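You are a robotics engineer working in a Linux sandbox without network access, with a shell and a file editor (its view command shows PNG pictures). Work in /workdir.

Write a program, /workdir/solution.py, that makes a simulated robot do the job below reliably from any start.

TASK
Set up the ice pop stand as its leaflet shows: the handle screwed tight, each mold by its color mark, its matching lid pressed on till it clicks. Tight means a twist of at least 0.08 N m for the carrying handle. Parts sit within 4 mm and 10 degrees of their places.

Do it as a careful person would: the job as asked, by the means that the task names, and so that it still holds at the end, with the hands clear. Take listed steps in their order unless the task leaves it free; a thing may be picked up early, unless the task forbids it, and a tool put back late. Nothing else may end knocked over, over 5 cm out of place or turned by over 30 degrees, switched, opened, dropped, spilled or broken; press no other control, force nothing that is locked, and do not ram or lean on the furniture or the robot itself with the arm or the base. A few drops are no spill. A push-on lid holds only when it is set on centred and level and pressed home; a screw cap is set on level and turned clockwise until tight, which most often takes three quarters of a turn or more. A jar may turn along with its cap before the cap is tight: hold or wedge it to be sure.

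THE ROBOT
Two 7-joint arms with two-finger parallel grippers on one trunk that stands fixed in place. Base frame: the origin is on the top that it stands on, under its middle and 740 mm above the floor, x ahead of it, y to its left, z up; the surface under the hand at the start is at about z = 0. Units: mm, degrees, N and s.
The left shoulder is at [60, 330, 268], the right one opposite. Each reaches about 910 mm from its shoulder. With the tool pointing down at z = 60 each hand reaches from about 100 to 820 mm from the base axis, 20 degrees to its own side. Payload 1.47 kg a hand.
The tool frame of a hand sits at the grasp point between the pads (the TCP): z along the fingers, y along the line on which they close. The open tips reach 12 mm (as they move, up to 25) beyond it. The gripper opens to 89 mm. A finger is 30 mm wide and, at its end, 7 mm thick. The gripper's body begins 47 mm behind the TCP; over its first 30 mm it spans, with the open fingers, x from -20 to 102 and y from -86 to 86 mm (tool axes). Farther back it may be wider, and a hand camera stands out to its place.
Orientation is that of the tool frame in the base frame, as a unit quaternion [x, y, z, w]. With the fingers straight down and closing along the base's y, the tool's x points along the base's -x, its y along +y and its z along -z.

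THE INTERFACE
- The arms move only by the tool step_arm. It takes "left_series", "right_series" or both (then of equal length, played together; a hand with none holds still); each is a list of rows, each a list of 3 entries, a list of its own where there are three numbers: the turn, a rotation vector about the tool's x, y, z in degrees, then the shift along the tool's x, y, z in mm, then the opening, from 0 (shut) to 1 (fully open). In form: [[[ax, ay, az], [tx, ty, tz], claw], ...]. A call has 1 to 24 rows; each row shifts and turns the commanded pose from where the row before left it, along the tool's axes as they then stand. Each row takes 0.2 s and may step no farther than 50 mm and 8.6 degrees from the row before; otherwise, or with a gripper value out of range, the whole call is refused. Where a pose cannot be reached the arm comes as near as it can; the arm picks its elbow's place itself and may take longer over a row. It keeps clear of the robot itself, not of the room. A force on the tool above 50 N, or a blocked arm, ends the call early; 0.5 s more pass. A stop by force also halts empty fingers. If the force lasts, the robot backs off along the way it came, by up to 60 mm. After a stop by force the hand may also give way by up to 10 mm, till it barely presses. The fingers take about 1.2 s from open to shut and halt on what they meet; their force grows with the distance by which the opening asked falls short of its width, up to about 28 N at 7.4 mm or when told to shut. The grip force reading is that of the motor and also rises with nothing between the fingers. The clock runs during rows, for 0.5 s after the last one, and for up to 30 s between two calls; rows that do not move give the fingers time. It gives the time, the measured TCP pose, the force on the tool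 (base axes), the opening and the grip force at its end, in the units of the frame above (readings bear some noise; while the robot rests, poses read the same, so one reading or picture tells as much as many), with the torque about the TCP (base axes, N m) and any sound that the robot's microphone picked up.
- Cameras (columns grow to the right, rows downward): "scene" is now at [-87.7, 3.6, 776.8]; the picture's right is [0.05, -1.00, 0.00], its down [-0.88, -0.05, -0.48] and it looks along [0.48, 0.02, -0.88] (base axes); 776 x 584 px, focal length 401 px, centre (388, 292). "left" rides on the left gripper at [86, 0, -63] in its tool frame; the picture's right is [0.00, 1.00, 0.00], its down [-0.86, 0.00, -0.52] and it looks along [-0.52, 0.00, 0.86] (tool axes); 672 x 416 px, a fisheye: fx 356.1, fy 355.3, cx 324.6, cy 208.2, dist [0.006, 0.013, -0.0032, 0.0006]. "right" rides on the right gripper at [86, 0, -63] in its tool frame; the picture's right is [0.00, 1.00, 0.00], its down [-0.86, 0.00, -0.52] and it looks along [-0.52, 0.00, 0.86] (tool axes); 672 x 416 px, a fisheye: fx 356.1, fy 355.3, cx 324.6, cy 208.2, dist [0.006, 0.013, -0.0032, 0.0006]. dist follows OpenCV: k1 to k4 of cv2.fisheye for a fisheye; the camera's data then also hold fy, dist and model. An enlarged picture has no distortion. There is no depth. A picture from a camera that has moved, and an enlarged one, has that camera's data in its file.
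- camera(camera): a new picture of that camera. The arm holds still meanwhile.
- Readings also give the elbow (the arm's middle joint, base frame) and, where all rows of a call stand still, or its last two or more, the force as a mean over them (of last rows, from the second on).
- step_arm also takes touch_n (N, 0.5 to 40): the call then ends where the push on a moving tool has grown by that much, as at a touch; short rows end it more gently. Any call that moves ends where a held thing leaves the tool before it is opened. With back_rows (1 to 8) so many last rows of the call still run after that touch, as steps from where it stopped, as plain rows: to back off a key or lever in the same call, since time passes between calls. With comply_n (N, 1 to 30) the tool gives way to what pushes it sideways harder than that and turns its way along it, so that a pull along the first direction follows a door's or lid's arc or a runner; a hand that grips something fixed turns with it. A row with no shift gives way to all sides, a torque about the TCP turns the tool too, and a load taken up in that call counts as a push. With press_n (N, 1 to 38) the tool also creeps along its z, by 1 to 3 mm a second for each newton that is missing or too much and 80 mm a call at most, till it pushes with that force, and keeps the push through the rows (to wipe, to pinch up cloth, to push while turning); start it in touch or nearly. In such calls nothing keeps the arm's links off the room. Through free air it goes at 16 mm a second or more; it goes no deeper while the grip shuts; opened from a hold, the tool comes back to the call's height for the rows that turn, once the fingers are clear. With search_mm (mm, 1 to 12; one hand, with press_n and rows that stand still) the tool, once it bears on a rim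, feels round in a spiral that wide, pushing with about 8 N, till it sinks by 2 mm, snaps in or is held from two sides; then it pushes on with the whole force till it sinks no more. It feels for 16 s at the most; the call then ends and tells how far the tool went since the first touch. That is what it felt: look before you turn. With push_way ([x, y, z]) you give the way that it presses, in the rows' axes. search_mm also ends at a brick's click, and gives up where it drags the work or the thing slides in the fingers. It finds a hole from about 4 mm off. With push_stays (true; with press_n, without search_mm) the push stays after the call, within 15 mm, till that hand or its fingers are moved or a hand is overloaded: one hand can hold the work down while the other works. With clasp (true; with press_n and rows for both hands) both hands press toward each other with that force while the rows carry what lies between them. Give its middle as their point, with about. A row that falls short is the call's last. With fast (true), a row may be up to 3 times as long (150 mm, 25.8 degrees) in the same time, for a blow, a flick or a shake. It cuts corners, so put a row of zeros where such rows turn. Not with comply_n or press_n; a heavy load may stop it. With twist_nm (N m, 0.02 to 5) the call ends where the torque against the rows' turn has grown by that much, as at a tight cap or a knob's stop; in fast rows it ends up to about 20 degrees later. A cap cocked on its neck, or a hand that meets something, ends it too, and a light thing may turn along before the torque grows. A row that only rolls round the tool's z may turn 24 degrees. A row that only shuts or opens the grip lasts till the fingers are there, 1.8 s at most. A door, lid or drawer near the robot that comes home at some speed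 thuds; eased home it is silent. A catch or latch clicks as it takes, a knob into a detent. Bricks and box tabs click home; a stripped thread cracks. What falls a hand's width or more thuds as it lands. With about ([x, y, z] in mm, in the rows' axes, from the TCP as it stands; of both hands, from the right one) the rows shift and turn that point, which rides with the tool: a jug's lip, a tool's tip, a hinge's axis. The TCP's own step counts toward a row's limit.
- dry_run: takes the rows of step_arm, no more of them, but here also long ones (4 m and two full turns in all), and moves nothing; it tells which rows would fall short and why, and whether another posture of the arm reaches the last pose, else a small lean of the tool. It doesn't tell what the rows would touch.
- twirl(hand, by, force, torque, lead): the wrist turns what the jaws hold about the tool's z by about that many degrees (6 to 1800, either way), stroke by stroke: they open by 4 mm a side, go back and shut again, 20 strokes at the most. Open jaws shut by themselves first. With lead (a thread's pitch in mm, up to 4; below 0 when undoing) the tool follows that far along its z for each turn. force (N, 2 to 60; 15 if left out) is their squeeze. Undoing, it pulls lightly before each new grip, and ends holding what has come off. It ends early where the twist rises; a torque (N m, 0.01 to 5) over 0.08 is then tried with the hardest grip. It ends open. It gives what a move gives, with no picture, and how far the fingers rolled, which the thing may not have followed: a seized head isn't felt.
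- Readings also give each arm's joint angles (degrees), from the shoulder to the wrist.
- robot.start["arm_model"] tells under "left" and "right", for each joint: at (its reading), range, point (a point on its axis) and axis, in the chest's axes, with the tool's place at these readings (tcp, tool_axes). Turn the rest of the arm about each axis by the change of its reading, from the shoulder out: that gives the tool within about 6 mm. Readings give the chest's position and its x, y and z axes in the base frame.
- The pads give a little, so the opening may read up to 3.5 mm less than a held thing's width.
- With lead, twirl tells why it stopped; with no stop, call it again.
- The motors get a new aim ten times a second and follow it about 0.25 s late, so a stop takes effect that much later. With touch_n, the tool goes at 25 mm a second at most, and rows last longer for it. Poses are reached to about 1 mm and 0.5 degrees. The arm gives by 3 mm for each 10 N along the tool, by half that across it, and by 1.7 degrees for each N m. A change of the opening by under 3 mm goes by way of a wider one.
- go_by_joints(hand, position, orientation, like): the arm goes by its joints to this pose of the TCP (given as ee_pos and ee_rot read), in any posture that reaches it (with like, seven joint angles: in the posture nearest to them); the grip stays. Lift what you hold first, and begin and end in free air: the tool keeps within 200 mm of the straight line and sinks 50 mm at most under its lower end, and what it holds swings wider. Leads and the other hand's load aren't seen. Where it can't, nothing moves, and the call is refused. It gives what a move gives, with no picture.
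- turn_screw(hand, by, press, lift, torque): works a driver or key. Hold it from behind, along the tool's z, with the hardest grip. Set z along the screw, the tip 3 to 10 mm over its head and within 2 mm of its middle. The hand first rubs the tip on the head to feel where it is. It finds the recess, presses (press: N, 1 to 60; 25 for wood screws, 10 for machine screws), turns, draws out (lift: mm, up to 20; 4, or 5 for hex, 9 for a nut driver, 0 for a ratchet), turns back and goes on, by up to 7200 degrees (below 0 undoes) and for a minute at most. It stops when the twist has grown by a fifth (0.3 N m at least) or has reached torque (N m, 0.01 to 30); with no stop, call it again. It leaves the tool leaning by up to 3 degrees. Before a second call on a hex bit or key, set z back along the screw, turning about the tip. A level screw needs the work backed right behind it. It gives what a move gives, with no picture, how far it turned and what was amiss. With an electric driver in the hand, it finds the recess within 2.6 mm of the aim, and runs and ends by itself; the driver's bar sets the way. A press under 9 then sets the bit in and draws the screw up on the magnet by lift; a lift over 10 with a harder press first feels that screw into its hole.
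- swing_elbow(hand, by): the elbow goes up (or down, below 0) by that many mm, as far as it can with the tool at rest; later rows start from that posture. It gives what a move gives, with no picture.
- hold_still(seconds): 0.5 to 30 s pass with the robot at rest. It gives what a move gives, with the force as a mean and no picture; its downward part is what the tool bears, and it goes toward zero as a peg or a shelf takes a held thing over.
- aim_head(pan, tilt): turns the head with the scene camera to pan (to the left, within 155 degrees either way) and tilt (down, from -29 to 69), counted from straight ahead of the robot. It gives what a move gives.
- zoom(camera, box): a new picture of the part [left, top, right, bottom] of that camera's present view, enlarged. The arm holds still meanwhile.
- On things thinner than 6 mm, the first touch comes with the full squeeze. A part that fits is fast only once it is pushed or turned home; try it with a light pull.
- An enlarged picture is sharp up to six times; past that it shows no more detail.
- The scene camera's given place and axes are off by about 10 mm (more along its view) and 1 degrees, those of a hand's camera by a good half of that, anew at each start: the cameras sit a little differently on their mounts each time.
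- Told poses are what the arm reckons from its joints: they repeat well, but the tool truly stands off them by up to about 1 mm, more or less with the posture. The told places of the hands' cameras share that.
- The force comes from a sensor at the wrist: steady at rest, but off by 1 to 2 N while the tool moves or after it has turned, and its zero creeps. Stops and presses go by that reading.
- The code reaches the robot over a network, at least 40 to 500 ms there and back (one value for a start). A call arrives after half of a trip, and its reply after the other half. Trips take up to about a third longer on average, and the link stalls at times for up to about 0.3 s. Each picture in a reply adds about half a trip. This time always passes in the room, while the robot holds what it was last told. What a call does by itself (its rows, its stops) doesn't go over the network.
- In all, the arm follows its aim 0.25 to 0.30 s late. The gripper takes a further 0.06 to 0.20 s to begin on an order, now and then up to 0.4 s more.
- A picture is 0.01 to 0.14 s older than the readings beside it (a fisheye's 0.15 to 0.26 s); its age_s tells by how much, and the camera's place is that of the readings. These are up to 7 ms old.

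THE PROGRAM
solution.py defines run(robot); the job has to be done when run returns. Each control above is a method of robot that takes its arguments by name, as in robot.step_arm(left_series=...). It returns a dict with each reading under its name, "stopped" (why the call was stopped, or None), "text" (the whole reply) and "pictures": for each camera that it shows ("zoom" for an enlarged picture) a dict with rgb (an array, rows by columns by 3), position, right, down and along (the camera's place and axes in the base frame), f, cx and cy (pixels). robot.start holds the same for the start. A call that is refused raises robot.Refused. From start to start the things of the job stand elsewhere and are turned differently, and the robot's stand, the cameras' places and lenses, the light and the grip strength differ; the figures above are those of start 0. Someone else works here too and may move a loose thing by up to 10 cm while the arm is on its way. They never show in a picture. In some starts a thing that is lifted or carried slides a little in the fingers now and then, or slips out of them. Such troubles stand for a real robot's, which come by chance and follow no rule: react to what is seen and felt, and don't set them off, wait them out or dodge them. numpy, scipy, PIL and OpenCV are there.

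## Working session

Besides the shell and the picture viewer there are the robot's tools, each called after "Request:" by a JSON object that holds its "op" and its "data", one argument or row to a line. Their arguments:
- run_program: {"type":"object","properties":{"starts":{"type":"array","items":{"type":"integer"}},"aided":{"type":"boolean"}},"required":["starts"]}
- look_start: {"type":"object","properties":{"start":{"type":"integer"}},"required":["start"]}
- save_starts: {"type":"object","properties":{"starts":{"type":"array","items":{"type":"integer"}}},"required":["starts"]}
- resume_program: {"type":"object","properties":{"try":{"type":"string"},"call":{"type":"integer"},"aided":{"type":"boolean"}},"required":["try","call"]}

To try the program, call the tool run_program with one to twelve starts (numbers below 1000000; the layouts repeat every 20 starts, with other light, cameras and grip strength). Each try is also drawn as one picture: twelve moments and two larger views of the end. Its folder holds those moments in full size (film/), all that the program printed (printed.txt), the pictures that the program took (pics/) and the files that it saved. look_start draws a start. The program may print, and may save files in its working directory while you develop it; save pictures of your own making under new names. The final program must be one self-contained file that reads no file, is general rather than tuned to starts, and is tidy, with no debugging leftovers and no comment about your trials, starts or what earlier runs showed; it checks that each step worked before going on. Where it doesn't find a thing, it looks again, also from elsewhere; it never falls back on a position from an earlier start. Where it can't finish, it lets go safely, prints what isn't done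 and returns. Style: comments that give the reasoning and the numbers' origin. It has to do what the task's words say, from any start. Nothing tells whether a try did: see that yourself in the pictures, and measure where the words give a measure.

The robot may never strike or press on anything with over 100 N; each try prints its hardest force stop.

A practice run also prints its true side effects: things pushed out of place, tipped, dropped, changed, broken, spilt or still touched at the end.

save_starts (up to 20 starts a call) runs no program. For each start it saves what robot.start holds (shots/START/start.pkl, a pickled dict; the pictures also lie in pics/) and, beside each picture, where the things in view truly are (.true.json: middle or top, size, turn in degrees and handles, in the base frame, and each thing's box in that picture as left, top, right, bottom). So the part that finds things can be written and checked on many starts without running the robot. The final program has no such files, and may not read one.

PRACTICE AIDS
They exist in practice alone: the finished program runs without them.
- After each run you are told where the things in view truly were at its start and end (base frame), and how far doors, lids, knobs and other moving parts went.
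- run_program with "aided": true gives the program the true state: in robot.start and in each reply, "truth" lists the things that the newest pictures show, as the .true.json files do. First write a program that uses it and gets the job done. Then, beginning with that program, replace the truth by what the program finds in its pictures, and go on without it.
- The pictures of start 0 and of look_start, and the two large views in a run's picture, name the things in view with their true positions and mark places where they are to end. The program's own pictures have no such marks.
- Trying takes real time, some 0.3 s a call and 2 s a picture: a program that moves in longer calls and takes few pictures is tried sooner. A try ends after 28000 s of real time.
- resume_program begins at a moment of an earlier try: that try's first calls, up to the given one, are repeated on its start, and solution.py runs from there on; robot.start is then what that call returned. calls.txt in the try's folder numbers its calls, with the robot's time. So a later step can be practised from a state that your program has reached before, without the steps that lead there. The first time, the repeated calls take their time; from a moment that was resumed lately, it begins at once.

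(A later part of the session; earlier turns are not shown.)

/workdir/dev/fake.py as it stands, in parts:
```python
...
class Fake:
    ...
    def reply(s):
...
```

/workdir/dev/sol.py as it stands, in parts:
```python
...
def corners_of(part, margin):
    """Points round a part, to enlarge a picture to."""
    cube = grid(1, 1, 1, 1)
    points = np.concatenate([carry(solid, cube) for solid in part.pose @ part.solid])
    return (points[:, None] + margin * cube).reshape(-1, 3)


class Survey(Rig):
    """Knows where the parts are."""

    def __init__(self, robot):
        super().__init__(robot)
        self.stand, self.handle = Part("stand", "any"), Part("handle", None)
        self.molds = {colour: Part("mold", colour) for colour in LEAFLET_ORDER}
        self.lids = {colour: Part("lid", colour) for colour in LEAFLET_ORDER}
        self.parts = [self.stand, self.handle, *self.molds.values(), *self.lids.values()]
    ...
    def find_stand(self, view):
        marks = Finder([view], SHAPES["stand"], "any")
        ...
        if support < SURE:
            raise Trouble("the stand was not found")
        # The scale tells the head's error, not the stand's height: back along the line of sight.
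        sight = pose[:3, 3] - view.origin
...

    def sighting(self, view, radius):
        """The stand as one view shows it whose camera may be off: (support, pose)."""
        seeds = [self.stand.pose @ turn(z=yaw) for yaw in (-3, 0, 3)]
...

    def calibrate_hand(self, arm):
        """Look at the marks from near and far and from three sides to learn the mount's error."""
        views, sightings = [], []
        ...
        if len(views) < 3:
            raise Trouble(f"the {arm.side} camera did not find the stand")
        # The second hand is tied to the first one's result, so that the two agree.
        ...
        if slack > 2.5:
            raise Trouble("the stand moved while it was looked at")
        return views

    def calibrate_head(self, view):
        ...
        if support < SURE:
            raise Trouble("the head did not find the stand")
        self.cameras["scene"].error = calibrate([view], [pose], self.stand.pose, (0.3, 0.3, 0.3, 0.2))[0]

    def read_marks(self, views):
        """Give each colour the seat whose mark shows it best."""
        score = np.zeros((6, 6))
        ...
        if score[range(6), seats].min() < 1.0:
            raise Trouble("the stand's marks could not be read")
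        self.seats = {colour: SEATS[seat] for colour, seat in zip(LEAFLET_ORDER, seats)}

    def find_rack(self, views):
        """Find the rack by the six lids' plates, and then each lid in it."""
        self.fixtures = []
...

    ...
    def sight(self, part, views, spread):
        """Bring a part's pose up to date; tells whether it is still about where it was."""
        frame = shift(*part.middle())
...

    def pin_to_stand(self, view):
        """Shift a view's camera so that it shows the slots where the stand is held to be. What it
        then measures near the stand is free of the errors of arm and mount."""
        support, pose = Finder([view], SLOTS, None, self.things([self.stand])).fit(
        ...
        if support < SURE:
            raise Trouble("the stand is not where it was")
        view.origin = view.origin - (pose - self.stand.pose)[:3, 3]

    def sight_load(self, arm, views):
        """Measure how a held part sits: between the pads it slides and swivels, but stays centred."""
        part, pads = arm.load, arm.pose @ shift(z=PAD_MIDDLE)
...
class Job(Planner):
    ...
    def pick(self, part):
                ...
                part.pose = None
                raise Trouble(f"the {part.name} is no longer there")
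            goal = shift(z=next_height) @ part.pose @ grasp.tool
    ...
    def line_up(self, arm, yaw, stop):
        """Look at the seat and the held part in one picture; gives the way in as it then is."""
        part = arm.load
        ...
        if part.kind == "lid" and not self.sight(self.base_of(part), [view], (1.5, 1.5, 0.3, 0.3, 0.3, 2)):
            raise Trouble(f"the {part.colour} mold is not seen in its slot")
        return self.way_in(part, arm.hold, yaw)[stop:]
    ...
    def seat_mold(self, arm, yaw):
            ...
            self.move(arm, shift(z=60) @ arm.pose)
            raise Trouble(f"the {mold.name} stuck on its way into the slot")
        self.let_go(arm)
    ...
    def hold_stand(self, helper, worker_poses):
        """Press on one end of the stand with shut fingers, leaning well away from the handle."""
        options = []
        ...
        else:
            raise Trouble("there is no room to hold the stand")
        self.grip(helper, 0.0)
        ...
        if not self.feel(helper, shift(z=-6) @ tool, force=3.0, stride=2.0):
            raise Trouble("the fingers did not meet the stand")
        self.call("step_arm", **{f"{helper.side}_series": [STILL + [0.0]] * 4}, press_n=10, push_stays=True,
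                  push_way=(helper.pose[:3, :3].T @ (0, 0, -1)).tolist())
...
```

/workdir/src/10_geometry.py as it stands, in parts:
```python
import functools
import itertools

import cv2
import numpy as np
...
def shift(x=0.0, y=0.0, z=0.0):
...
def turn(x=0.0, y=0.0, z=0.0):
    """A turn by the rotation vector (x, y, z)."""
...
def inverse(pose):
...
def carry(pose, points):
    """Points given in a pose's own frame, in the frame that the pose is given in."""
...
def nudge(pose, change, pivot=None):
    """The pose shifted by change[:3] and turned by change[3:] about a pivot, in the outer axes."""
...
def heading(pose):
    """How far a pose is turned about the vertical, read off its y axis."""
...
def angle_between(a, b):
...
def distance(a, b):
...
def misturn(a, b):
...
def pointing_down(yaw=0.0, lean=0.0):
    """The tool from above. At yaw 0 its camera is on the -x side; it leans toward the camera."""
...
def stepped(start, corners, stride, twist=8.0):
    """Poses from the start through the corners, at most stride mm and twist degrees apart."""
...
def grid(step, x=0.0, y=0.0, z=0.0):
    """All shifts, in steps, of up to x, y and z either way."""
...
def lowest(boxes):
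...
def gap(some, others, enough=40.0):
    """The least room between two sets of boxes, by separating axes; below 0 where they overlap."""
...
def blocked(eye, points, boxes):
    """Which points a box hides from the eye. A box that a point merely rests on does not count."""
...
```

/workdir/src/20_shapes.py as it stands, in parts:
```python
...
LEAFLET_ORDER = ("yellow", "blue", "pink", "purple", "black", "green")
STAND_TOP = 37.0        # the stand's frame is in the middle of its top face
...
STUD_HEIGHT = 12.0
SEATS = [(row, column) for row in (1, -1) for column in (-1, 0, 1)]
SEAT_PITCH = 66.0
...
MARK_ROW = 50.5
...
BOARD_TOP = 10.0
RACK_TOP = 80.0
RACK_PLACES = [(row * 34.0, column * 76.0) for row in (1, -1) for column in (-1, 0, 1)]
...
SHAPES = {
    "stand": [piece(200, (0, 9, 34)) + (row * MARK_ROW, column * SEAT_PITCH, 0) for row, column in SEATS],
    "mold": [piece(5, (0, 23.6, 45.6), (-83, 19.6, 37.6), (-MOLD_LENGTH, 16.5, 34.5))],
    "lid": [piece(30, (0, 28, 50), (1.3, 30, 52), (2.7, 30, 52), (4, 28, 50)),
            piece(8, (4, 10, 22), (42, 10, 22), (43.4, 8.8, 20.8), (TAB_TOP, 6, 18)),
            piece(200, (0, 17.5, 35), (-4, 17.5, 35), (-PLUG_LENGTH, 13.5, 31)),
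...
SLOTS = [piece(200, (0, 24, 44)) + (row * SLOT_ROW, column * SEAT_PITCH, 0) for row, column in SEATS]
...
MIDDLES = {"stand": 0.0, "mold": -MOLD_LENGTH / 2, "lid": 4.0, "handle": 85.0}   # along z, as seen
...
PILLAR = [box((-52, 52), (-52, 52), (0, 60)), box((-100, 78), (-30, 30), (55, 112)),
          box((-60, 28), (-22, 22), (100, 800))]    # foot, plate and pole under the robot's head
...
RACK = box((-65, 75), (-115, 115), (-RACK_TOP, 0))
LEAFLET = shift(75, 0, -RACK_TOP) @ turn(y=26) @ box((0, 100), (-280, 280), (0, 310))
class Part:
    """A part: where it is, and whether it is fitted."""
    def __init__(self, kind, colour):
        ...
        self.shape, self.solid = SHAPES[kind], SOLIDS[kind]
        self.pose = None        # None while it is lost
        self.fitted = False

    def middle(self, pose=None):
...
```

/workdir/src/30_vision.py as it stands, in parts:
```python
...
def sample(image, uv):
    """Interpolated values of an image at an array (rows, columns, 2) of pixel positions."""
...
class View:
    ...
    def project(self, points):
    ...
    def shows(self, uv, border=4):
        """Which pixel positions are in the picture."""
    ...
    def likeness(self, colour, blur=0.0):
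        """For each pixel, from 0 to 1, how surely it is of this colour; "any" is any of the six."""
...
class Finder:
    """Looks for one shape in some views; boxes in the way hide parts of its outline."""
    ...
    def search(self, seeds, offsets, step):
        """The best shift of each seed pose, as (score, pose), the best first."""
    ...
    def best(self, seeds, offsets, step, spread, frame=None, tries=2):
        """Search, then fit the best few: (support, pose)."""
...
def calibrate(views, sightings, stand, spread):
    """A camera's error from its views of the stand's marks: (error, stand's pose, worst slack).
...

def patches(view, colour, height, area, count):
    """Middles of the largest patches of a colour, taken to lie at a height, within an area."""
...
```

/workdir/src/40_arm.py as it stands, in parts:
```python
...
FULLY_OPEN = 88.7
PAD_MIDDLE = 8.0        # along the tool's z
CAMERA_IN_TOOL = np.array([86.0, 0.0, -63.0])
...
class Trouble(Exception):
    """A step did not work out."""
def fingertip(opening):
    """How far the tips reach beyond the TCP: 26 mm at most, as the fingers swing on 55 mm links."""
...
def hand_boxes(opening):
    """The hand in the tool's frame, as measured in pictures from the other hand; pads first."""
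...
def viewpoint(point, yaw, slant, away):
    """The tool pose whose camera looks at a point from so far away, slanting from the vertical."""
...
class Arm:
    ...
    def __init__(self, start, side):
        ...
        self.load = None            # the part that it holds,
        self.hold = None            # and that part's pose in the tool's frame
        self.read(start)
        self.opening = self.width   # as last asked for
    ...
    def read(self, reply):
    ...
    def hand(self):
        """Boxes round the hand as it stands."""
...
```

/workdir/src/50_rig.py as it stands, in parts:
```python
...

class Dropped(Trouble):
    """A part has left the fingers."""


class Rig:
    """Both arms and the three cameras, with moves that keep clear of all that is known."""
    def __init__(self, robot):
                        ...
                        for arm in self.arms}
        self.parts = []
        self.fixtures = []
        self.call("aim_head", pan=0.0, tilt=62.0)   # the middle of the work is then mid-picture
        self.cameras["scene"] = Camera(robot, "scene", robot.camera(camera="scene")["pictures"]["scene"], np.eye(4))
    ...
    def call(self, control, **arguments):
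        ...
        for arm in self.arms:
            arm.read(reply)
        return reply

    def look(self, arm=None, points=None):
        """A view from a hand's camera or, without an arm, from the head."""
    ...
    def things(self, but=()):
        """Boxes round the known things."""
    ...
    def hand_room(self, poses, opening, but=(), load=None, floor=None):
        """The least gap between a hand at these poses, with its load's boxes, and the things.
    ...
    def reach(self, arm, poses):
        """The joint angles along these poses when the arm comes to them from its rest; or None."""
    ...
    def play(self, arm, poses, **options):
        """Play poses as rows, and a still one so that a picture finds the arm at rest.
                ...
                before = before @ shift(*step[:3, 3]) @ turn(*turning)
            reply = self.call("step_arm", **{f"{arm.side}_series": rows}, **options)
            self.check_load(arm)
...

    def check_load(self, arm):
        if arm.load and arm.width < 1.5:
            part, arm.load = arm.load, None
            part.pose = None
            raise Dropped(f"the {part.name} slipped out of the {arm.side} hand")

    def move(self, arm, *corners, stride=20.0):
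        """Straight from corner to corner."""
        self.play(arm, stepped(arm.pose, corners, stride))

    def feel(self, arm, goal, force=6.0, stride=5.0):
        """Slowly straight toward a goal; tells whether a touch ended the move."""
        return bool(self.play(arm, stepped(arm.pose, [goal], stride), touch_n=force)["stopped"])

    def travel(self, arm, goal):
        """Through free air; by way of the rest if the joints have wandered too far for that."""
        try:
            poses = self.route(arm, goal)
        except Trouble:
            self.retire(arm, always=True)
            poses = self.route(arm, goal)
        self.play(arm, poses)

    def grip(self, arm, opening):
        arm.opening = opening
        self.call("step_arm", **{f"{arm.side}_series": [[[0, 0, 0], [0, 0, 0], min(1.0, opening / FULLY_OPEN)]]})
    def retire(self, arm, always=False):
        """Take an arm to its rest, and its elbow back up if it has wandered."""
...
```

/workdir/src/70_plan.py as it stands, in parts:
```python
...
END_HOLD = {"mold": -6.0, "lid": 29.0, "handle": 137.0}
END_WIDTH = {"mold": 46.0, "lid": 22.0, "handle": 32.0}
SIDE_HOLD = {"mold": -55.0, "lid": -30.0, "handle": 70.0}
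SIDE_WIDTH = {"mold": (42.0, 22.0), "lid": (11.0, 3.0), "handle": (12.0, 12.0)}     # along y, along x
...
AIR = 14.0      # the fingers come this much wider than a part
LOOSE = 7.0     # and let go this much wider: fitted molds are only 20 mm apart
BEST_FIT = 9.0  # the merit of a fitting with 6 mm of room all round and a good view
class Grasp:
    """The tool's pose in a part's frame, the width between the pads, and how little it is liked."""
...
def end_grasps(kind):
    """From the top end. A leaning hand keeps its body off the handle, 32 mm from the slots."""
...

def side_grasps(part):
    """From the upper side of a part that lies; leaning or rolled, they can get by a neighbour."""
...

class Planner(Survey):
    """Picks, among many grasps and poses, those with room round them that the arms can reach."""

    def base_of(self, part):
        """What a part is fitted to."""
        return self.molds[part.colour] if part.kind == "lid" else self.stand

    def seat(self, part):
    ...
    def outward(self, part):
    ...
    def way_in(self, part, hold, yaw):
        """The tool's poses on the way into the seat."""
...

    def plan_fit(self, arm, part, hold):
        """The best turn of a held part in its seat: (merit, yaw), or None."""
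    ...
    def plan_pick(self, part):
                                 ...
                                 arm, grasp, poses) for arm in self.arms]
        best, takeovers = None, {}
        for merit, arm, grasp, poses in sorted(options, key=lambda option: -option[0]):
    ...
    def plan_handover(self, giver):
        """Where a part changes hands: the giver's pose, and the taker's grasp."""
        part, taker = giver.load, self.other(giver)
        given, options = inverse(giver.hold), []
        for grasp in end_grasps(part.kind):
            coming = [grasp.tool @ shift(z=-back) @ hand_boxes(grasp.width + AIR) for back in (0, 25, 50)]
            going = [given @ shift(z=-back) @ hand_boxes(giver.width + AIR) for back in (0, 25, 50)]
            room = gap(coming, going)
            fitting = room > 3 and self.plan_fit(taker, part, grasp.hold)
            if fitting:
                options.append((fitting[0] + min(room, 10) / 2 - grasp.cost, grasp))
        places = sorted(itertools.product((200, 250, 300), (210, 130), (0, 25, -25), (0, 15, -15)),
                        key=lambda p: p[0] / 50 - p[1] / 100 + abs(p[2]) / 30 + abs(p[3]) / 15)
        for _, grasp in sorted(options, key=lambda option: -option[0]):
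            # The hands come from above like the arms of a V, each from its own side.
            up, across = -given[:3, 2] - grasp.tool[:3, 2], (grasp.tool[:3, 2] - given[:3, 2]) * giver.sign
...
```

View /workdir/runs/015_start6/film.png

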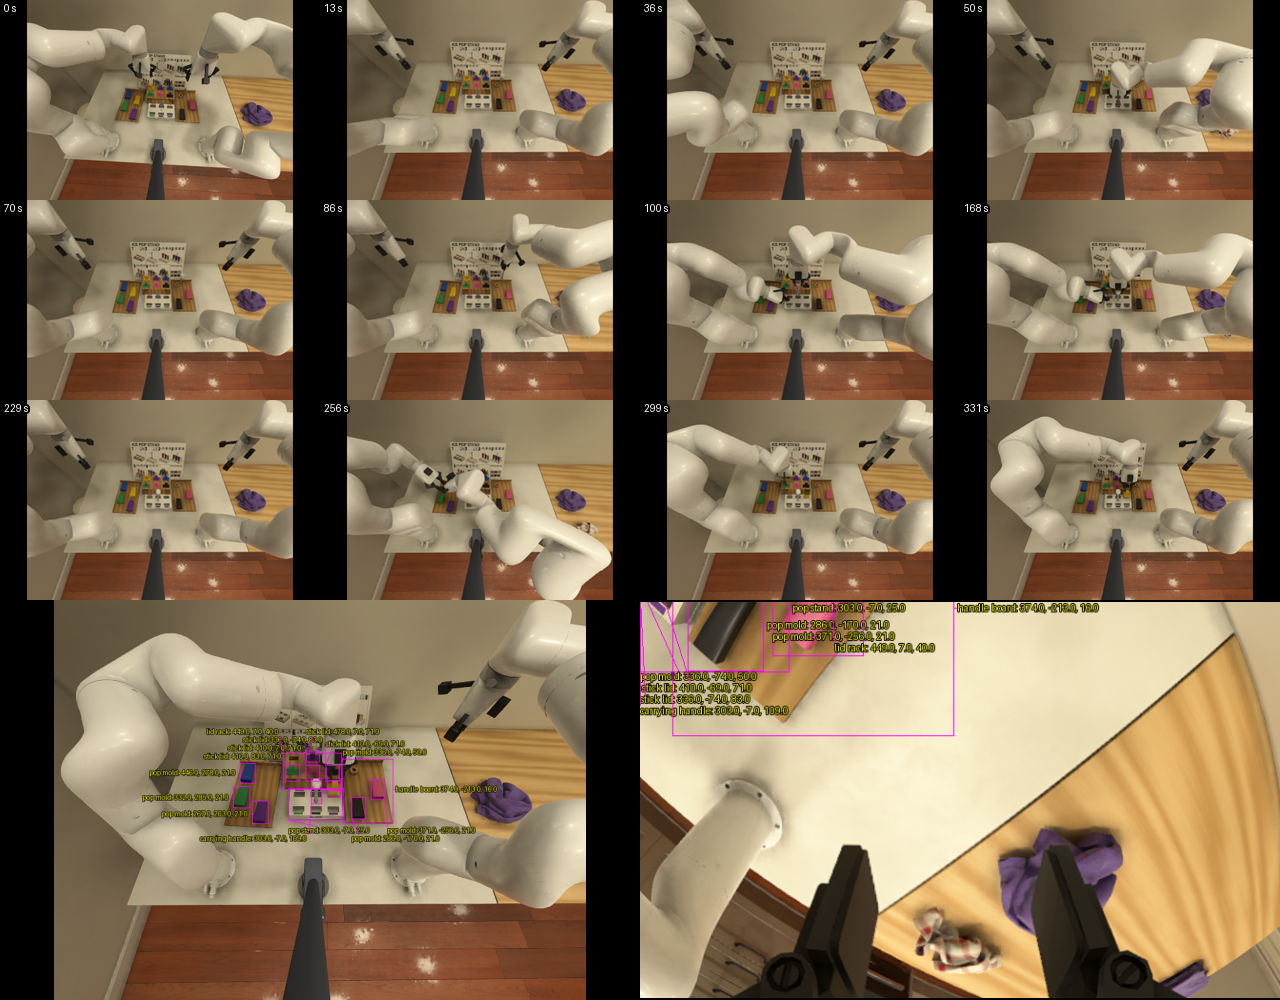

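```bash
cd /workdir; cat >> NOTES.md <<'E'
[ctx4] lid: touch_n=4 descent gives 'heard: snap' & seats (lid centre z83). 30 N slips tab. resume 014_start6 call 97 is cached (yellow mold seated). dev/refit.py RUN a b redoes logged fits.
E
python3 - <<'E'
p='src/50_rig.py'; s=open(p).read()
s=s.replace('''class Dropped(Trouble):
    """A part has left the fingers."""


''','')
s=s.replace('''        self.parts = []
        self.fixtures = []
''','''        self.parts, self.fixtures = [], []
        self.clicks = 0     # how many the microphone has picked up
''')
s=s.replace('''            arm.read(reply)
        return reply
''','''            arm.read(reply)
        self.clicks += bool(re.search("heard:.*(snap|click)", reply["text"]))
        return reply
''')
old=s[s.index("    def check_load(self, arm):"):s.index("    def travel(self")]
new='''    def check_load(self, arm):
        """Fingers that have shut further get time to shut fully, which shows that they are empty."""
        if arm.load and arm.width < max(1.5, arm.held_width - 2):
            self.call("hold_still", seconds=1.0)
            arm.held_width = arm.width
            if arm.width < 1.5:
                part, arm.load = arm.load, None
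                part.pose = None
                raise Trouble(f"the {part.name} slipped out of the {arm.side} hand")

    def move(self, arm, *corners):
        """Straight from corner to corner."""
        self.play(arm, stepped(arm.pose, corners, 20))

    def feel(self, arm, *corners, force=6.0, stride=5.0):
        """The same, slowly, till a touch; gives how far from the last corner that ended."""
        self.play(arm, stepped(arm.pose, corners, stride), touch_n=force)
        return distance(arm.pose, corners[-1])

    def ease(self, arm, *corners):
        """Slowly through a tight place where nothing should touch."""
        if self.feel(arm, *corners) > 4:
            raise Trouble(f"something is in the way of the {arm.side} hand")

'''
s=s.replace(old,new)
open(p,'w').write(s)

p='src/10_geometry.py'; s=open(p).read(); s=s.replace("import itertools\n","import itertools\nimport re\n"); open(p,'w').write(s)

p='src/40_arm.py'; s=open(p).read()
s=s.replace('''        self.hold = None            # and that part's pose in the tool's frame
''','''        self.hold = None            # that part's pose in the tool's frame,
        self.held_width = None      # and the opening that it is held with
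''')
open(p,'w').write(s)

p='src/20_shapes.py'; s=open(p).read()
s=s.replace('''        self.pose = None        # None while it is lost
''','''        self.pose = None        # None while it is lost
        self.home = None        # where it was last picked up
''')
open(p,'w').write(s)

p='src/30_vision.py'; s=open(p).read()
old=s[s.index("def patches("):]
new='''def patches(view, colour, points, in_the_way, count):
    """The middles of the largest patches of a colour on a map of points 4 mm apart."""
    uv = view.project(points)
    seen = view.shows(uv) & ~blocked(view.origin, points.reshape(-1, 3), in_the_way + view.hands).reshape(uv.shape[:2])
    amount = cv2.GaussianBlur(sample(view.likeness(colour, 1.0), uv) * seen, (0, 0), 2.5)
    found = []
    while len(found) < count and amount.max() > 0.2:
        found.append(points[np.unravel_index(amount.argmax(), amount.shape)])
        amount[np.linalg.norm(points - found[-1], axis=2) < 40] = 0
    return found


'''
s=s.replace(old,new)
open(p,'w').write(s)
E
cat > src/60_survey.py <<'E'
# ---------------------------------------------------------------------------
# Finding things
# ---------------------------------------------------------------------------

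WORK_AREA = (90.0, 600.0), (-440.0, 440.0)
WIDE_AREA = (-60.0, 720.0), (-620.0, 620.0)     # as far as a hand can pick something up
SURE = 0.6      # support of a fit that is believed: wrong ones mostly get under 0.4
LIKELY = 0.4    # enough where there is other evidence, or where a closer look will follow
FLAT = (3, 3, 0.3, 0.1, 0.1, 3)     # spread of a thing that can only slide on what it stands on
ANYHOW = (5, 5, 5, 8, 8, 8)
# How parts come to rest, as turns about their z and then their y; the usual way first.
RESTING = {"mold": ((0, -88.6), (90, -87.3), (0, 0), (0, 180)),
           "lid": ((0, 77), (0, 103), (90, 70), (90, 109)),
           "handle": ((0, 0), (0, 86))}


def resting(part, spot, way, yaw):
    """A part that rests in one of its ways with its middle over a spot of the ground."""
    pose = turn(z=yaw) @ turn(y=way[1]) @ turn(z=way[0]) @ shift(z=-MIDDLES[part.kind])
    return shift(*spot) @ shift(z=-carry(pose, np.concatenate(part.shape))[:, 2].min()) @ pose


def turned(part, pose, *change):
    """A part's pose turned about its middle by a rotation vector in the base's axes."""
    return nudge(pose, np.array([0, 0, 0, *change]), part.middle(pose))


def corners_of(part, margin, pose=None):
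    """Points round a part, to enlarge a picture to."""
    cube = grid(1, 1, 1, 1)
    points = np.concatenate([carry(solid, cube) for solid in (part.pose if pose is None else pose) @ part.solid])
    return (points[:, None] + margin * cube).reshape(-1, 3)


class Survey(Rig):
    """Knows where the parts are."""

    def __init__(self, robot):
        super().__init__(robot)
        self.stand, self.handle = Part("stand", "any"), Part("handle", None)
        self.molds = {colour: Part("mold", colour) for colour in LEAFLET_ORDER}
        self.lids = {colour: Part("lid", colour) for colour in LEAFLET_ORDER}
        self.parts = [self.stand, self.handle, *self.molds.values(), *self.lids.values()]
        self.seats = {}     # each colour's row and column in the stand
        self.rack = None

    def finder(self, part, views):
        return Finder(views, part.shape, part.colour, self.things([part]))

    def overview(self, area=WORK_AREA):
        """An area as the head sees it, with the arms out of the way."""
        for arm in sorted(self.arms, key=lambda arm: -arm.sign * arm.pose[1, 3]):
            self.retire(arm)
        return self.look(None, np.array(list(itertools.product(*area, (0, 100)))))

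    def close_views(self, points, count):
        """Views of some points from the empty hands, from directions at least 35 degrees apart."""
        middle, views = (points.min(0) + points.max(0)) / 2, []
        for arm in sorted(self.arms, key=lambda arm: -arm.sign * middle[1]):
            for slant, yaw in itertools.product((30, 10, 45), (0, 180, 90, 135, 45, 240, 300)):
                if len(views) == count or arm.load:
                    break
                goal = viewpoint(middle, yaw * arm.sign, slant, 290)
                eye = carry(goal, CAMERA_IN_TOOL)
                if (all(angle_between(eye - middle, view.origin - middle) > 35 for view in views)
                        and not blocked(eye, middle[None] + (0, 0, 15), self.fixtures + PILLAR)[0]
                        and self.hand_room([goal], arm.width) > 25 and self.reach(arm, [goal])):
                    self.retire(self.other(arm))
                    self.travel(arm, goal)
                    views.append(self.look(arm, points))
        return views

    # -- The first look

    def survey(self):
        for part in self.parts:
            part.pose = None
        for arm in self.arms:
            self.grip(arm, FULLY_OPEN)
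        scene = self.overview()
        self.stand.pose = self.find_stand(scene)
        self.find_rack([scene])
        # The handle is tall, so the hands have to know of it before they go anywhere.
        self.find_at_rest(self.handle, scene, [])
        views = [view for arm in self.arms for view in self.calibrate_hand(arm)]
        scene = self.overview()
        self.calibrate_head(scene)
        self.read_marks(views)
        self.find_rack(views + [scene])
        for part in (*self.molds.values(), self.handle):
            self.find_at_rest(part, scene, views)

    def find_stand(self, view):
        marks = Finder([view], SHAPES["stand"], "any")
        seeds = [shift(*spot) @ turn(z=yaw) for spot in grid(60, 120, 180) + (270, 0, STAND_TOP)
                 for yaw in range(-90, 90, 9)]
        found = marks.search(seeds, grid(6, 30, 30), 6)[:4]
        seeds = [pose @ turn(z=yaw) for _, pose in found for yaw in (-6, -3, 0, 3, 6)]
        support, pose = marks.best(seeds, grid(2, 6, 6), 2, (5, 5, 20, 0.1, 0.1, 3))
        if support < SURE:
            raise Trouble("the stand was not found")
        # The scale tells the head's error, not the stand's height: back along the line of sight.
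        sight = pose[:3, 3] - view.origin
        return shift(*(view.origin + sight * (STAND_TOP - view.origin[2]) / sight[2])) @ turn(z=heading(pose))

    def sighting(self, view):
        """The stand as one view shows it whose camera may be off: (support, pose)."""
        seeds = [self.stand.pose @ turn(z=yaw) for yaw in (-3, 0, 3)]
        return self.finder(self.stand, [view]).best(seeds, grid(3, 42, 42), 3, (10, 10, 15, 1.5, 1.5, 2))

    def calibrate_hand(self, arm):
        """Look at the marks from near and far and from three sides to learn the mount's error."""
        views, sightings = [], []
        for yaw, slant, away in ((180, 30, 290), (90, 35, 260), (0, 5, 270), (0, 31, 165)):
            goal = viewpoint(self.stand.pose[:3, 3], yaw * arm.sign, slant, away)
            if self.hand_room([goal], arm.width) > 20 and self.reach(arm, [goal]):
                self.travel(arm, goal)
                view = self.look(arm)
                support, pose = self.sighting(view)
                if support > SURE:
                    views.append(view)
                    sightings.append(pose)
        self.retire(arm)
        if len(views) < 3:
            raise Trouble(f"the {arm.side} camera did not find the stand")
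        # The second hand is tied to the first one's result, so that the two agree.
        spread = (30, 30, 0.3, 3) if arm is self.arms[0] else (0.7, 0.7, 0.3, 0.3)
        error, pose, slack = calibrate(views, sightings, self.stand.pose, spread)
        if slack > 2.5:
            raise Trouble("the stand moved while it was looked at")
        self.cameras[arm.side].error, self.stand.pose = error, pose
        return views

    def calibrate_head(self, view):
        support, pose = self.sighting(view)
        if support < SURE:
            raise Trouble("the head did not find the stand")
        self.cameras["scene"].error = calibrate([view], [pose], self.stand.pose, (0.3, 0.3, 0.3, 0.2))[0]

    def read_marks(self, views):
        """Give each colour the seat whose mark shows it best."""
        score = np.zeros((6, 6))
        for view in views:
            for seat, (row, column) in enumerate(SEATS):
                points = carry(self.stand.pose, grid(2, 2, 12) + (row * MARK_ROW, column * SEAT_PITCH, 0))
                uv = view.project(points)[None]
                seen = view.shows(uv) & ~blocked(view.origin, points, self.things([self.stand]) + view.hands)
                score[:, seat] += [np.mean(sample(view.likeness(colour), uv) * seen) for colour in LEAFLET_ORDER]
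        seats = linear_sum_assignment(-score)[1]
        if score[range(6), seats].min() < 1.0:
            raise Trouble("the stand's marks could not be read")
        self.seats = {colour: SEATS[seat] for colour, seat in zip(LEAFLET_ORDER, seats)}

    def find_rack(self, views):
        """Find the rack by the six lids' plates, and then each lid in it."""
        plates = Finder(views[-1:], [SHAPES["lid"][0] + (x, y, 0) for x, y in RACK_PLACES], "any")
        seeds = [shift(*spot) @ turn(z=yaw) for spot in grid(60, 120, 120) + (400, 0, RACK_TOP) for yaw in (-8, 0, 8)]
        support, self.rack = plates.best(seeds, grid(4, 32, 32), 4, (5, 5, 0.1, 0.1, 0.1, 4))
        if support < LIKELY:
            raise Trouble("the rack was not found")
        self.fixtures = [self.rack @ RACK, self.rack @ LEAFLET]
        places = [self.rack @ shift(x, y) for x, y in RACK_PLACES]
        for lid in self.lids.values():
            lid.pose = None
        for lid in self.lids.values():
            support, pose = self.finder(lid, views).best(places, grid(2, 6, 6), 2, (4, 4, 0.5, 0.5, 0.5, 4), tries=1)
            lid.pose = pose if support > LIKELY else None

    def ground(self, area, step):
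        """A map of points on what a part could lie on: the stand, the rack, or else a board."""
        x, y = np.meshgrid(np.arange(*area[0], step), np.arange(*area[1], step), indexing="ij")
        points = np.stack([x, y, np.full_like(x, BOARD_TOP)], -1)
        for solid, top in ((self.stand.pose @ self.stand.solid[0], STAND_TOP), (self.rack @ RACK, RACK_TOP)):
            points[(np.abs(carry(inverse(solid), points)[..., :2]) < 1).all(-1), 2] = top
        return points

    def candidates(self, part, view, ways, area):
        """Poses at which a view may show a part at rest: the best at each place, the best first."""
        if part.colour:
            others = self.things([part, self.stand])[len(self.fixtures):]
            spots = np.reshape(patches(view, part.colour, self.ground(area, 4.0) + (0, 0, 15), others, 6), (-1, 3))
            spots, step, twist = spots - (0, 0, 15), 4.0, 12
        else:   # The handle has no colour to go by, so every place is tried.
            spots, step, twist = self.ground(area, 56.0).reshape(-1, 3), 3.0, 8
            spots = spots[view.shows(view.project(spots))]
        shapes = [resting(part, (0, 0, 0), way, yaw) for way in ways
                  for yaw in range(0, 360 if way[1] % 180 else 180 if part.colour else 1, twist)]
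        seeds, found = [shift(*spot) @ shape for spot in spots for shape in shapes], []
        for _, pose in self.finder(part, [view]).search(seeds, grid(step, 28, 28), step):
            if len(found) < 6 and all(np.linalg.norm(part.middle(pose) - part.middle(known)) > 25 for known in found):
                found.append(pose)
        return found

    def find_at_rest(self, part, scene, views):
        """Look for a mold or the handle as it usually rests. From afar a mold's taper hardly
        shows, so it is tried both ways round."""
        seeds = self.candidates(part, scene, RESTING[part.kind][:1], WORK_AREA)
        if part.kind == "mold":
            seeds = [turned(part, pose, 0, 0, yaw) for pose in seeds[:2] for yaw in (0, 180)]
        part.pose = None
        if seeds:
            support, pose = self.finder(part, views + [scene]).best(seeds, grid(2, 8, 8), 2, (5, 5, 1, 0.1, 0.1, 6), tries=4)
            part.pose = pose if support > LIKELY else None

    # -- Looking again

    def sight(self, part, views, spread, needed=SURE):
        """Bring a part's pose up to date; tells whether it is still about where it was."""
        frame, finder = shift(*part.middle()), self.finder(part, views)
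        support, pose = finder.fit(part.pose, spread, frame)
        if support < 0.75:
            seeds = [turned(part, part.pose, 0, 0, yaw) for yaw in (-8, -4, 0, 4, 8)]
            other_support, other = finder.best(seeds, grid(2, 12, 12), 2, spread, frame)
            if other_support > support + 0.05:
                support, pose = other_support, other
        if support < needed:
            return False
        if part is self.stand:
            for other in self.parts:
                if other.fitted:
                    other.pose = pose @ inverse(part.pose) @ other.pose
        part.pose = pose
        return True

    def pin_to_stand(self, view):
        """Shift a view's camera so that it shows the slots where the stand is held to be. What it
        then measures near the stand is free of the errors of arm and mount."""
        support, pose = Finder([view], SLOTS, None, self.things([self.stand])).fit(
            self.stand.pose, (2, 2, 0.1, 0.1, 0.1, 0.5), reach=2.5)
        if support < SURE:
            raise Trouble("the stand is not where it was")
        view.origin = view.origin - (pose - self.stand.pose)[:3, 3]

    def sight_load(self, arm, views):
        """Measure how a held part sits: between the pads it slides and swivels, but stays centred."""
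        part, pads = arm.load, arm.pose @ shift(z=PAD_MIDDLE)
        finder, spread = self.finder(part, views), (2, 0.7, 2, 3, 4, 3)
        support, pose = finder.fit(part.pose, spread, pads)
        if support < 0.75:
            seeds = [pads @ turn(y=swivel) @ inverse(pads) @ part.pose for swivel in range(-45, 46, 5)]
            other_support, other = finder.best(seeds, grid(2, x=20, z=24) @ pads[:3, :3].T, 2, spread, pads, tries=3)
            if other_support > support + 0.05:
                support, pose = other_support, other
        if support < LIKELY:
            raise Trouble(f"the {part.name} is not seen in the {arm.side} hand")
        part.pose, arm.hold = pose, inverse(arm.pose) @ pose

    def follow(self, group, frame, view):
        """How a group of parts that stand on one thing has slid, as a motion; None if it is not seen."""
        shape = [carry(inverse(frame) @ part.pose, points) for part in group if part.colour for points in part.shape]
        colours = {part.colour for part in group if part.colour}
        finder = Finder([view], shape, colours.pop() if len(colours) == 1 else "any")
        support, pose = finder.fit(frame, FLAT)
        if support < SURE:
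            seeds = [shift(*spot) @ frame @ turn(z=yaw) for spot in grid(52, 104, 104) for yaw in range(-48, 49, 6)]
            found = finder.search(seeds, grid(4, 28, 28), 4)[:4]
            seeds = [pose @ turn(z=yaw) for _, pose in found for yaw in (-3, 0, 3)]
            support, pose = finder.best(seeds, grid(2, 4, 4), 2, FLAT, tries=4)
        return pose @ inverse(frame) if support > LIKELY else None

    def look_round(self):
        """See anew where everything is. A loose part that is not where it was counts as lost."""
        scene = self.overview()
        group = [self.stand] + [part for part in self.parts if part.fitted]
        motion = self.follow(group, self.stand.pose, scene)
        if motion is None:
            raise Trouble("the stand was not found")
        for part in group:
            part.pose = motion @ part.pose
        loose = [part for part in self.parts if part not in group + [arm.load for arm in self.arms]
                 and part.pose is not None]
        racked = [part for part in loose if part.kind == "lid" and gap(part.pose @ part.solid, self.rack @ RACK) < -20]
        motion = self.follow(racked, self.rack, scene) if len(racked) > 1 else None
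        if motion is not None:
            self.rack, self.fixtures[0] = motion @ self.rack, motion @ self.fixtures[0]
            for lid in racked:
                lid.pose = motion @ lid.pose
        for part in loose:
            if not self.sight(part, [scene], FLAT, LIKELY):
                part.pose = None

    def locate(self, part, guess):
        """Go and look at a place, and try the part there in every attitude: (support, pose)."""
        views = self.close_views(part.middle(guess) + grid(70, 70, 70, 70), 3)
        if len(views) < 2:
            return 0.0, guess
        finder = self.finder(part, views)
        support, pose = finder.best([guess, turned(part, guess, 0, 0, 180)], grid(3, 15, 15, 15), 3, ANYHOW)
        if support > 0.8:
            return support, pose
        seeds = [shift(*part.middle(guess)) @ turn(z=yaw) @ turn(y=tilt) @ turn(z=roll) @ shift(z=-MIDDLES[part.kind])
                 for tilt in range(0, 181, 18) for yaw in np.arange(0, 360, 18 / max(np.sin(np.radians(tilt)), 0.05))
                 for roll in range(0, 180 if part.colour else 1, 45)]
        seeds = [turned(part, seed, *change) for _, seed in finder.search(seeds, grid(6, 24, 24, 24), 6)[:6]
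                 for change in grid(9, 9, 9, 9)]
        return max((support, pose), finder.best(seeds, grid(3, 6, 6, 6), 3, ANYHOW, tries=5), key=lambda fit: fit[0])

    def lookouts(self):
        """Views to seek a lost part in: from the head, then from the hands, which see what it can't."""
        for area in (WORK_AREA, WIDE_AREA):
            yield self.overview(area), area
        for y in (0, 260, -260):
            for view in self.close_views(grid(170, 170, 170) + (330, y, 0), 2):
                yield view, WIDE_AREA

    def hunt(self, part):
        """Find a lost part, however it lies."""
        tried = []
        for view, area in self.lookouts():
            finder = self.finder(part, [view])
            fits = [finder.fit(pose, ANYHOW) for pose in self.candidates(part, view, RESTING[part.kind], area)]
            for support, guess in sorted(fits, key=lambda fit: -fit[0])[:2]:
                if support > 0.3 and all(np.linalg.norm(part.middle(guess) - spot) > 25 for spot in tried):
                    tried.append(part.middle(guess))
                    support, pose = self.locate(part, guess)
                    if support > SURE:
                        part.pose = pose
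                        return
        raise Trouble(f"the {part.name} was not found")


E
python3 - <<'E'
p='/workdir/src/70_plan.py'; s=open(p).read()
old=s[s.index("def side_grasps(part):"):s.index("class Planner(")]
new='''def side_grasps(part, floor=-np.inf):
    """From the side; leaning or rolled, they can get by a neighbour."""
    grasps = []
    for side, yaw, lean, roll in itertools.product(range(0, 360, 90), (0, 180), (0, 15, -15, 30, -30, 50, -50),
                                                   (0, 8, -8, 14, -14)):
        width = SIDE_WIDTH[part.kind][side // 90 % 2]
        tool = (shift(z=SIDE_HOLD[part.kind]) @ turn(z=side) @ turn(y=90) @ turn(x=roll) @ pointing_down(yaw, lean)
                @ shift(z=8 - fingertip(width)))
        # The tips reach 8 mm past the axis, or as far as the floor lets them.
        tips = min(lowest(part.pose @ tool @ hand_boxes(opening)[:2]) for opening in (width, width + AIR))
        back = max(0.0, floor + 2.5 - tips) / max(0.5, -(part.pose @ tool)[2, 2])
        if back < 10:
            # With the camera on the side of the top end, it sees the other hand come.
            cost = 0.1 * abs(lean) + 0.25 * abs(roll) + (yaw == 180) + (width < SIDE_WIDTH[part.kind][0])
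            grasps.append(Grasp(tool @ shift(z=-back), width, cost, False))
    return grasps


'''
s=s.replace(old,new)
s=s.replace('''    """Picks, among many grasps and poses, those with room round them that the arms can reach."""
''','''    """Picks, among many grasps and poses, those with room round them that the arms can reach."""

    def __init__(self, robot):
        super().__init__(robot)
        self.failed_grasps = []     # tool poses at which a pick went wrong
''')
old=s[s.index("    def plan_fit("):s.index("        best, takeovers = None, {}")]
new='''    def room_on(self, way, part, hold):
        """The least gap round a hand and its part on the way into the seat, and as it lets go."""
        return self.hand_room([way[0]] + stepped(way[0], way[1:], 10), END_WIDTH[part.kind] + LOOSE,
                              [part, self.base_of(part), self.stand], hold @ part.solid, STAND_TOP)

    def plan_fit(self, arm, part, hold):
        """The best turn of a held part in its seat: (merit, yaw), or None if it is not held for that."""
        pads = carry(inverse(hold), (0, 0, PAD_MIDDLE)) - (0, 0, END_HOLD[part.kind])
        if angle_between(hold[:3, 2], (0, 0, -1)) > 40 or np.abs(pads).max() > 15:
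            return None
        options = []
        for yaw in (range(0, 360, 45) if part.kind == "handle" else (0, 180)):
            way = self.way_in(part, hold, yaw)
            room = self.room_on(way, part, hold)
            # From the outer side the camera sees the seat past the handle and the other row.
            facing = way[-1][:3, 0] @ (self.stand.pose[:3, 0] if part.kind == "handle" else self.outward(part))
            options.append((min(room, 6) + 3 * (abs(facing) if part.kind == "handle" else facing), room, yaw, way))
        for merit, room, yaw, way in sorted(options, key=lambda option: -option[0]):
            if room > 1.5 and self.reach(arm, way):
                return merit, yaw
        return None

    def plan_pick(self, part):
        """The hand and grasp to take a part with: by its top end if that leads to the seat."""
        options, floor = [], carry(part.pose, np.concatenate(part.shape))[:, 2].min()
        for grasp in end_grasps(part.kind) + side_grasps(part, floor):
            tool = part.pose @ grasp.tool
            if angle_between(tool[:3, 2], (0, 0, -1)) < 50:
                poses = [shift(z=up) @ tool for up in range(90, -1, -15)]
                room = min(self.hand_room(poses, opening, [part], floor=floor)
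                           for opening in (grasp.width + AIR, grasp.width))
                failures = sum(distance(tool, failed) < 15 and angle_between(tool[:3, 2], failed[:3, 2]) < 12
                               for failed in self.failed_grasps)
                if room > 1.0:
                    merit = min(room, 9) - grasp.cost + 20 * grasp.at_end - 6 * failures
                    options += [(merit + 0.02 * arm.sign * tool[1, 3], arm, grasp, poses) for arm in self.arms]
'''
s=s.replace(old,new)
old=s[s.index('''        """Where a part changes hands'''):s.index("        places = sorted(")]
new='''        """Where a part changes hands: the giver's pose, and the taker's grasp.

        That is by the top end. If the giver has that end but the part has slid, it is taken by
        the side, to be given back.
        """
        part, taker = giver.load, self.other(giver)
        given, options = inverse(giver.hold), []
        going = [given @ shift(z=-back) @ hand_boxes(giver.width + AIR) for back in (0, 25, 50)]
        for grasp in end_grasps(part.kind) + [grasp for grasp in side_grasps(part) if grasp.cost < 2]:
            room = gap([grasp.tool @ shift(z=-back) @ hand_boxes(grasp.width + AIR) for back in (0, 25, 50)], going)
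            fitting = room > 3 and (self.plan_fit(taker, part, grasp.hold) if grasp.at_end else (-BEST_FIT, None))
            if fitting:
                options.append((fitting[0] + min(room, 10) / 2 - grasp.cost, grasp))
'''
s=s.replace(old,new)
open(p,'w').write(s)
E
cat > src/80_job.py <<'E'
# ---------------------------------------------------------------------------
# The job
# ---------------------------------------------------------------------------

ATTEMPTS = 6            # at one part
THREAD_PITCH = 1.25     # the stud is an M8
TWIST = 0.15            # N m: about twice what counts as tight


class Job(Planner):

    # -- Taking parts

    def pick(self, part):
        arm, grasp = self.plan_pick(part)
        self.retire(self.other(arm))
        self.grip(arm, grasp.width + AIR)
        self.travel(arm, shift(z=85) @ part.pose @ grasp.tool)
        # Look from above and once more from just over it: someone may have moved it meanwhile.
        planned = part.pose
        for heights in ((42,), (36, 0)):
            if not self.sight(part, [self.look(arm, corners_of(part, 20))], (3, 3, 0.7, 0.1, 0.1, 3)):
                raise Trouble(f"the {part.name} is no longer there")
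            if distance(part.pose, planned) > 6:
                raise Trouble(f"the {part.name} is not quite where it was")
            goal = part.pose @ grasp.tool
            short = self.feel(arm, *[shift(z=up) @ goal for up in heights])
            if short > 5:
                break
        if short > 5 or not self.take(arm, part, grasp):
            self.failed_grasps.append(goal)
            self.move(arm, shift(z=60) @ arm.pose)
            raise Trouble(f"the fingers did not get round the {part.name}")
        part.home = part.pose
        self.move(arm, shift(z=90) @ arm.pose)
        return arm

    def take(self, arm, part, grasp):
        """Shut the fingers on a part, which centres it; if its width is wrong, open them again."""
        self.grip(arm, 0.0)
        if abs(arm.width - grasp.width) > min(4.5, grasp.width / 2):
            self.grip(arm, grasp.width + AIR)
            return False
        hold = inverse(arm.pose) @ part.pose
        arm.load, arm.hold, arm.held_width = part, shift(y=-(hold @ grasp.tool)[1, 3]) @ hold, arm.width
        return True

    def hand_over(self, giver):
        part, taker = giver.load, self.other(giver)
        place, grasp = self.plan_handover(giver)
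        self.travel(giver, place)
        self.grip(taker, grasp.width + AIR + 4)
        self.travel(taker, part.pose @ grasp.tool @ shift(z=-60))
        self.sight_load(giver, [self.look(giver), self.look(taker)])
        goal = part.pose @ grasp.tool
        way = [goal @ shift(z=-back) for back in (50, 25, 0)]
        if gap(np.array(way)[:, None] @ hand_boxes(taker.width), giver.hand()) < 1.5 or not taker.follow(way, taker.joints):
            raise Trouble(f"the {part.name} has slid in the {giver.side} hand")
        short = self.feel(taker, *way)
        try:
            self.check_load(giver)
            if short > 5 or not self.take(taker, part, grasp):
                raise Trouble(f"the fingers did not get round the {part.name}")
        except Trouble:
            self.move(taker, taker.pose @ shift(z=-60))
            raise
        giver.load = None
        self.grip(giver, giver.width + AIR)
        self.move(giver, giver.pose @ shift(z=-60))
        self.retire(giver)
        self.check_load(taker)
        return taker

    def put_back(self, arm):
        """Set a held part down where it was picked up: as it lay there, or else upright."""
        part = arm.load
        floor = carry(part.home, np.concatenate(part.shape))[:, 2].min()
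        spot = *part.middle(part.home)[:2], floor
        for pose in [part.home, part.home @ turn(z=180)] + [resting(part, spot, (0, 0), yaw) for yaw in range(0, 360, 45)]:
            way = [shift(z=up) @ pose @ inverse(arm.hold) for up in (90, 45, 0)]
            if self.hand_room(way, arm.width + LOOSE, [part], floor=floor) > 0 and self.reach(arm, way):
                break
        else:   # in any attitude, as it is held
            way = [shift(*spot[:2], z) @ pointing_down(90 * arm.sign) for z in (260, 0)]
        self.retire(self.other(arm))
        self.travel(arm, way[0])
        self.feel(arm, shift(z=-10) @ way[-1], force=4.0)
        arm.load = None
        self.grip(arm, arm.width + LOOSE)
        self.move(arm, shift(z=80) @ arm.pose)

    # -- Fitting them

    def line_up(self, arm, yaw):
        """Look at the seat and the held part in one picture; gives the way in as it then is."""
        part, view = arm.load, self.look(arm)
        if not self.sight(self.stand, [view], FLAT):
            raise Trouble("the stand is not where it was")
        self.sight_load(arm, [view])
        if part.kind == "lid" and not self.sight(self.base_of(part), [view], (1.5, 1.5, 0.1, 0.3, 0.3, 2), LIKELY):
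            raise Trouble(f"the {part.colour} mold is not seen in its slot")
        way = self.way_in(part, arm.hold, yaw)
        if self.room_on(way, part, arm.hold) < 0.5 or not arm.follow(stepped(arm.pose, way[1:], 20), arm.joints):
            raise Trouble(f"the {part.name} has slid in the {arm.side} hand")
        return way

    def back_out(self, arm, part, up):
        """Straight up out of the seat, then outward past the handle's knob."""
        self.move(arm, shift(z=30) @ arm.pose, shift(*(6 * self.outward(part) + (0, 0, up))) @ arm.pose)

    def let_go(self, arm):
        """Leave a part in its seat, and look whether it sits there."""
        part, arm.load = arm.load, None
        self.grip(arm, arm.width + LOOSE)
        self.back_out(arm, part, 70)
        part.pose = self.seat(part)
        self.confirm(part, [self.look(arm)])

    def confirm(self, part, views):
        """Count a part as fitted if views show it within 4 mm and 6 degrees of its seat."""
        seat = self.seat(part)
        seen = self.sight(part, views, (1.5, 1.5, 1.5, 2, 2, 2), LIKELY)
        part.fitted = seen and distance(part.pose, seat) < 4 and angle_between(part.pose[:3, 2], seat[:3, 2]) < 6
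        if not part.fitted:
            raise Trouble(f"the {part.name} is not seen in its place")
        part.pose = seat

    def seat_mold(self, arm, yaw):
        mold = arm.load
        self.ease(arm, *self.line_up(arm, yaw)[1:3])
        way = self.line_up(arm, yaw)
        # Only from deep in its slot does a mold drop home rather than topple.
        if self.feel(arm, shift(z=-4) @ way[2], way[3], force=8.0) > 6:
            raise Trouble(f"the {mold.name} stuck on its way into the slot")
        self.let_go(arm)

    def press_lid(self, arm, yaw):
        lid = arm.load
        self.ease(arm, self.line_up(arm, yaw)[1])
        way = self.line_up(arm, yaw)
        self.ease(arm, shift(z=-3) @ way[1], *way[2:4])
        clicks = self.clicks
        # A lid that is set on right clicks under a light touch; at 30 N its tab slides in the fingers.
        for force in (5, 10, 16):
            self.feel(arm, shift(z=-6) @ way[4], force=force, stride=2.0)
            if self.clicks > clicks:
                self.let_go(arm)
                return
        raise Trouble(f"the {lid.name} did not click")

    def hold_stand(self, helper, worker_poses):
        """Press on one end of the stand with shut fingers, leaning well away from the handle."""
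        options = []
        for end, yaw, lean in itertools.product((1, -1), (0, 25, -25, 50, -50), (50, 42)):
            # The camera is on the upper, inner side; the tips' outer corner touches.
            place = shift(0, 80 * end) @ turn(z=90 * end + yaw) @ pointing_down(0, -lean) @ shift(16, 0, -fingertip(0))
            poses = [shift(z=up) @ self.stand.pose @ place for up in (70, 40, 0)]
            room = min(self.hand_room(poses, 0, [self.stand, self.handle], floor=0),
                       gap(poses[-1] @ hand_boxes(0), np.array(worker_poses)[:, None] @ hand_boxes(48)))
            options.append((min(room, 12) - 0.1 * abs(yaw) + 0.05 * helper.sign * poses[0][1, 3], room, place, poses))
        for _, room, place, poses in sorted(options, key=lambda option: -option[0]):
            if room > 5 and self.reach(helper, poses):
                break
        else:
            raise Trouble("there is no room to hold the stand")
        self.grip(helper, 0.0)
        self.travel(helper, poses[0])
        if not self.sight(self.stand, [self.look(helper)], FLAT):
            raise Trouble("the stand is not where it was")
        self.ease(helper, shift(z=10) @ self.stand.pose @ place)
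        if not 2 < self.feel(helper, shift(z=-8) @ self.stand.pose @ place, force=3.0, stride=2.0) < 13:
            raise Trouble("the fingers did not meet the stand")
        self.call("step_arm", **{f"{helper.side}_series": [[[0, 0, 0], [0, 0, 0], 0.0]] * 4}, press_n=10,
                  push_stays=True, push_way=(helper.pose[:3, :3].T @ (0, 0, -1)).tolist())

    def stud_views(self):
        """The stud and what is just over it, enlarged, from both hands."""
        near = carry(self.stand.pose, grid(1, 1, 1, 1) * (22, 22, 30) + (0, 0, 25))
        views = [self.look(arm, near) for arm in self.arms]
        for view in views:
            self.pin_to_stand(view)
        return views

    def set_on_stud(self, arm, yaw):
        """Lower the socket over the stud; tells whether it went on.

        It has under 1 mm of play, which is about how well a move lands, so this may take a few
        goes. Once on, it sinks 7 mm to where the thread begins.
        """
        handle = arm.load
        self.ease(arm, self.line_up(arm, yaw)[1])
        for go in range(8):
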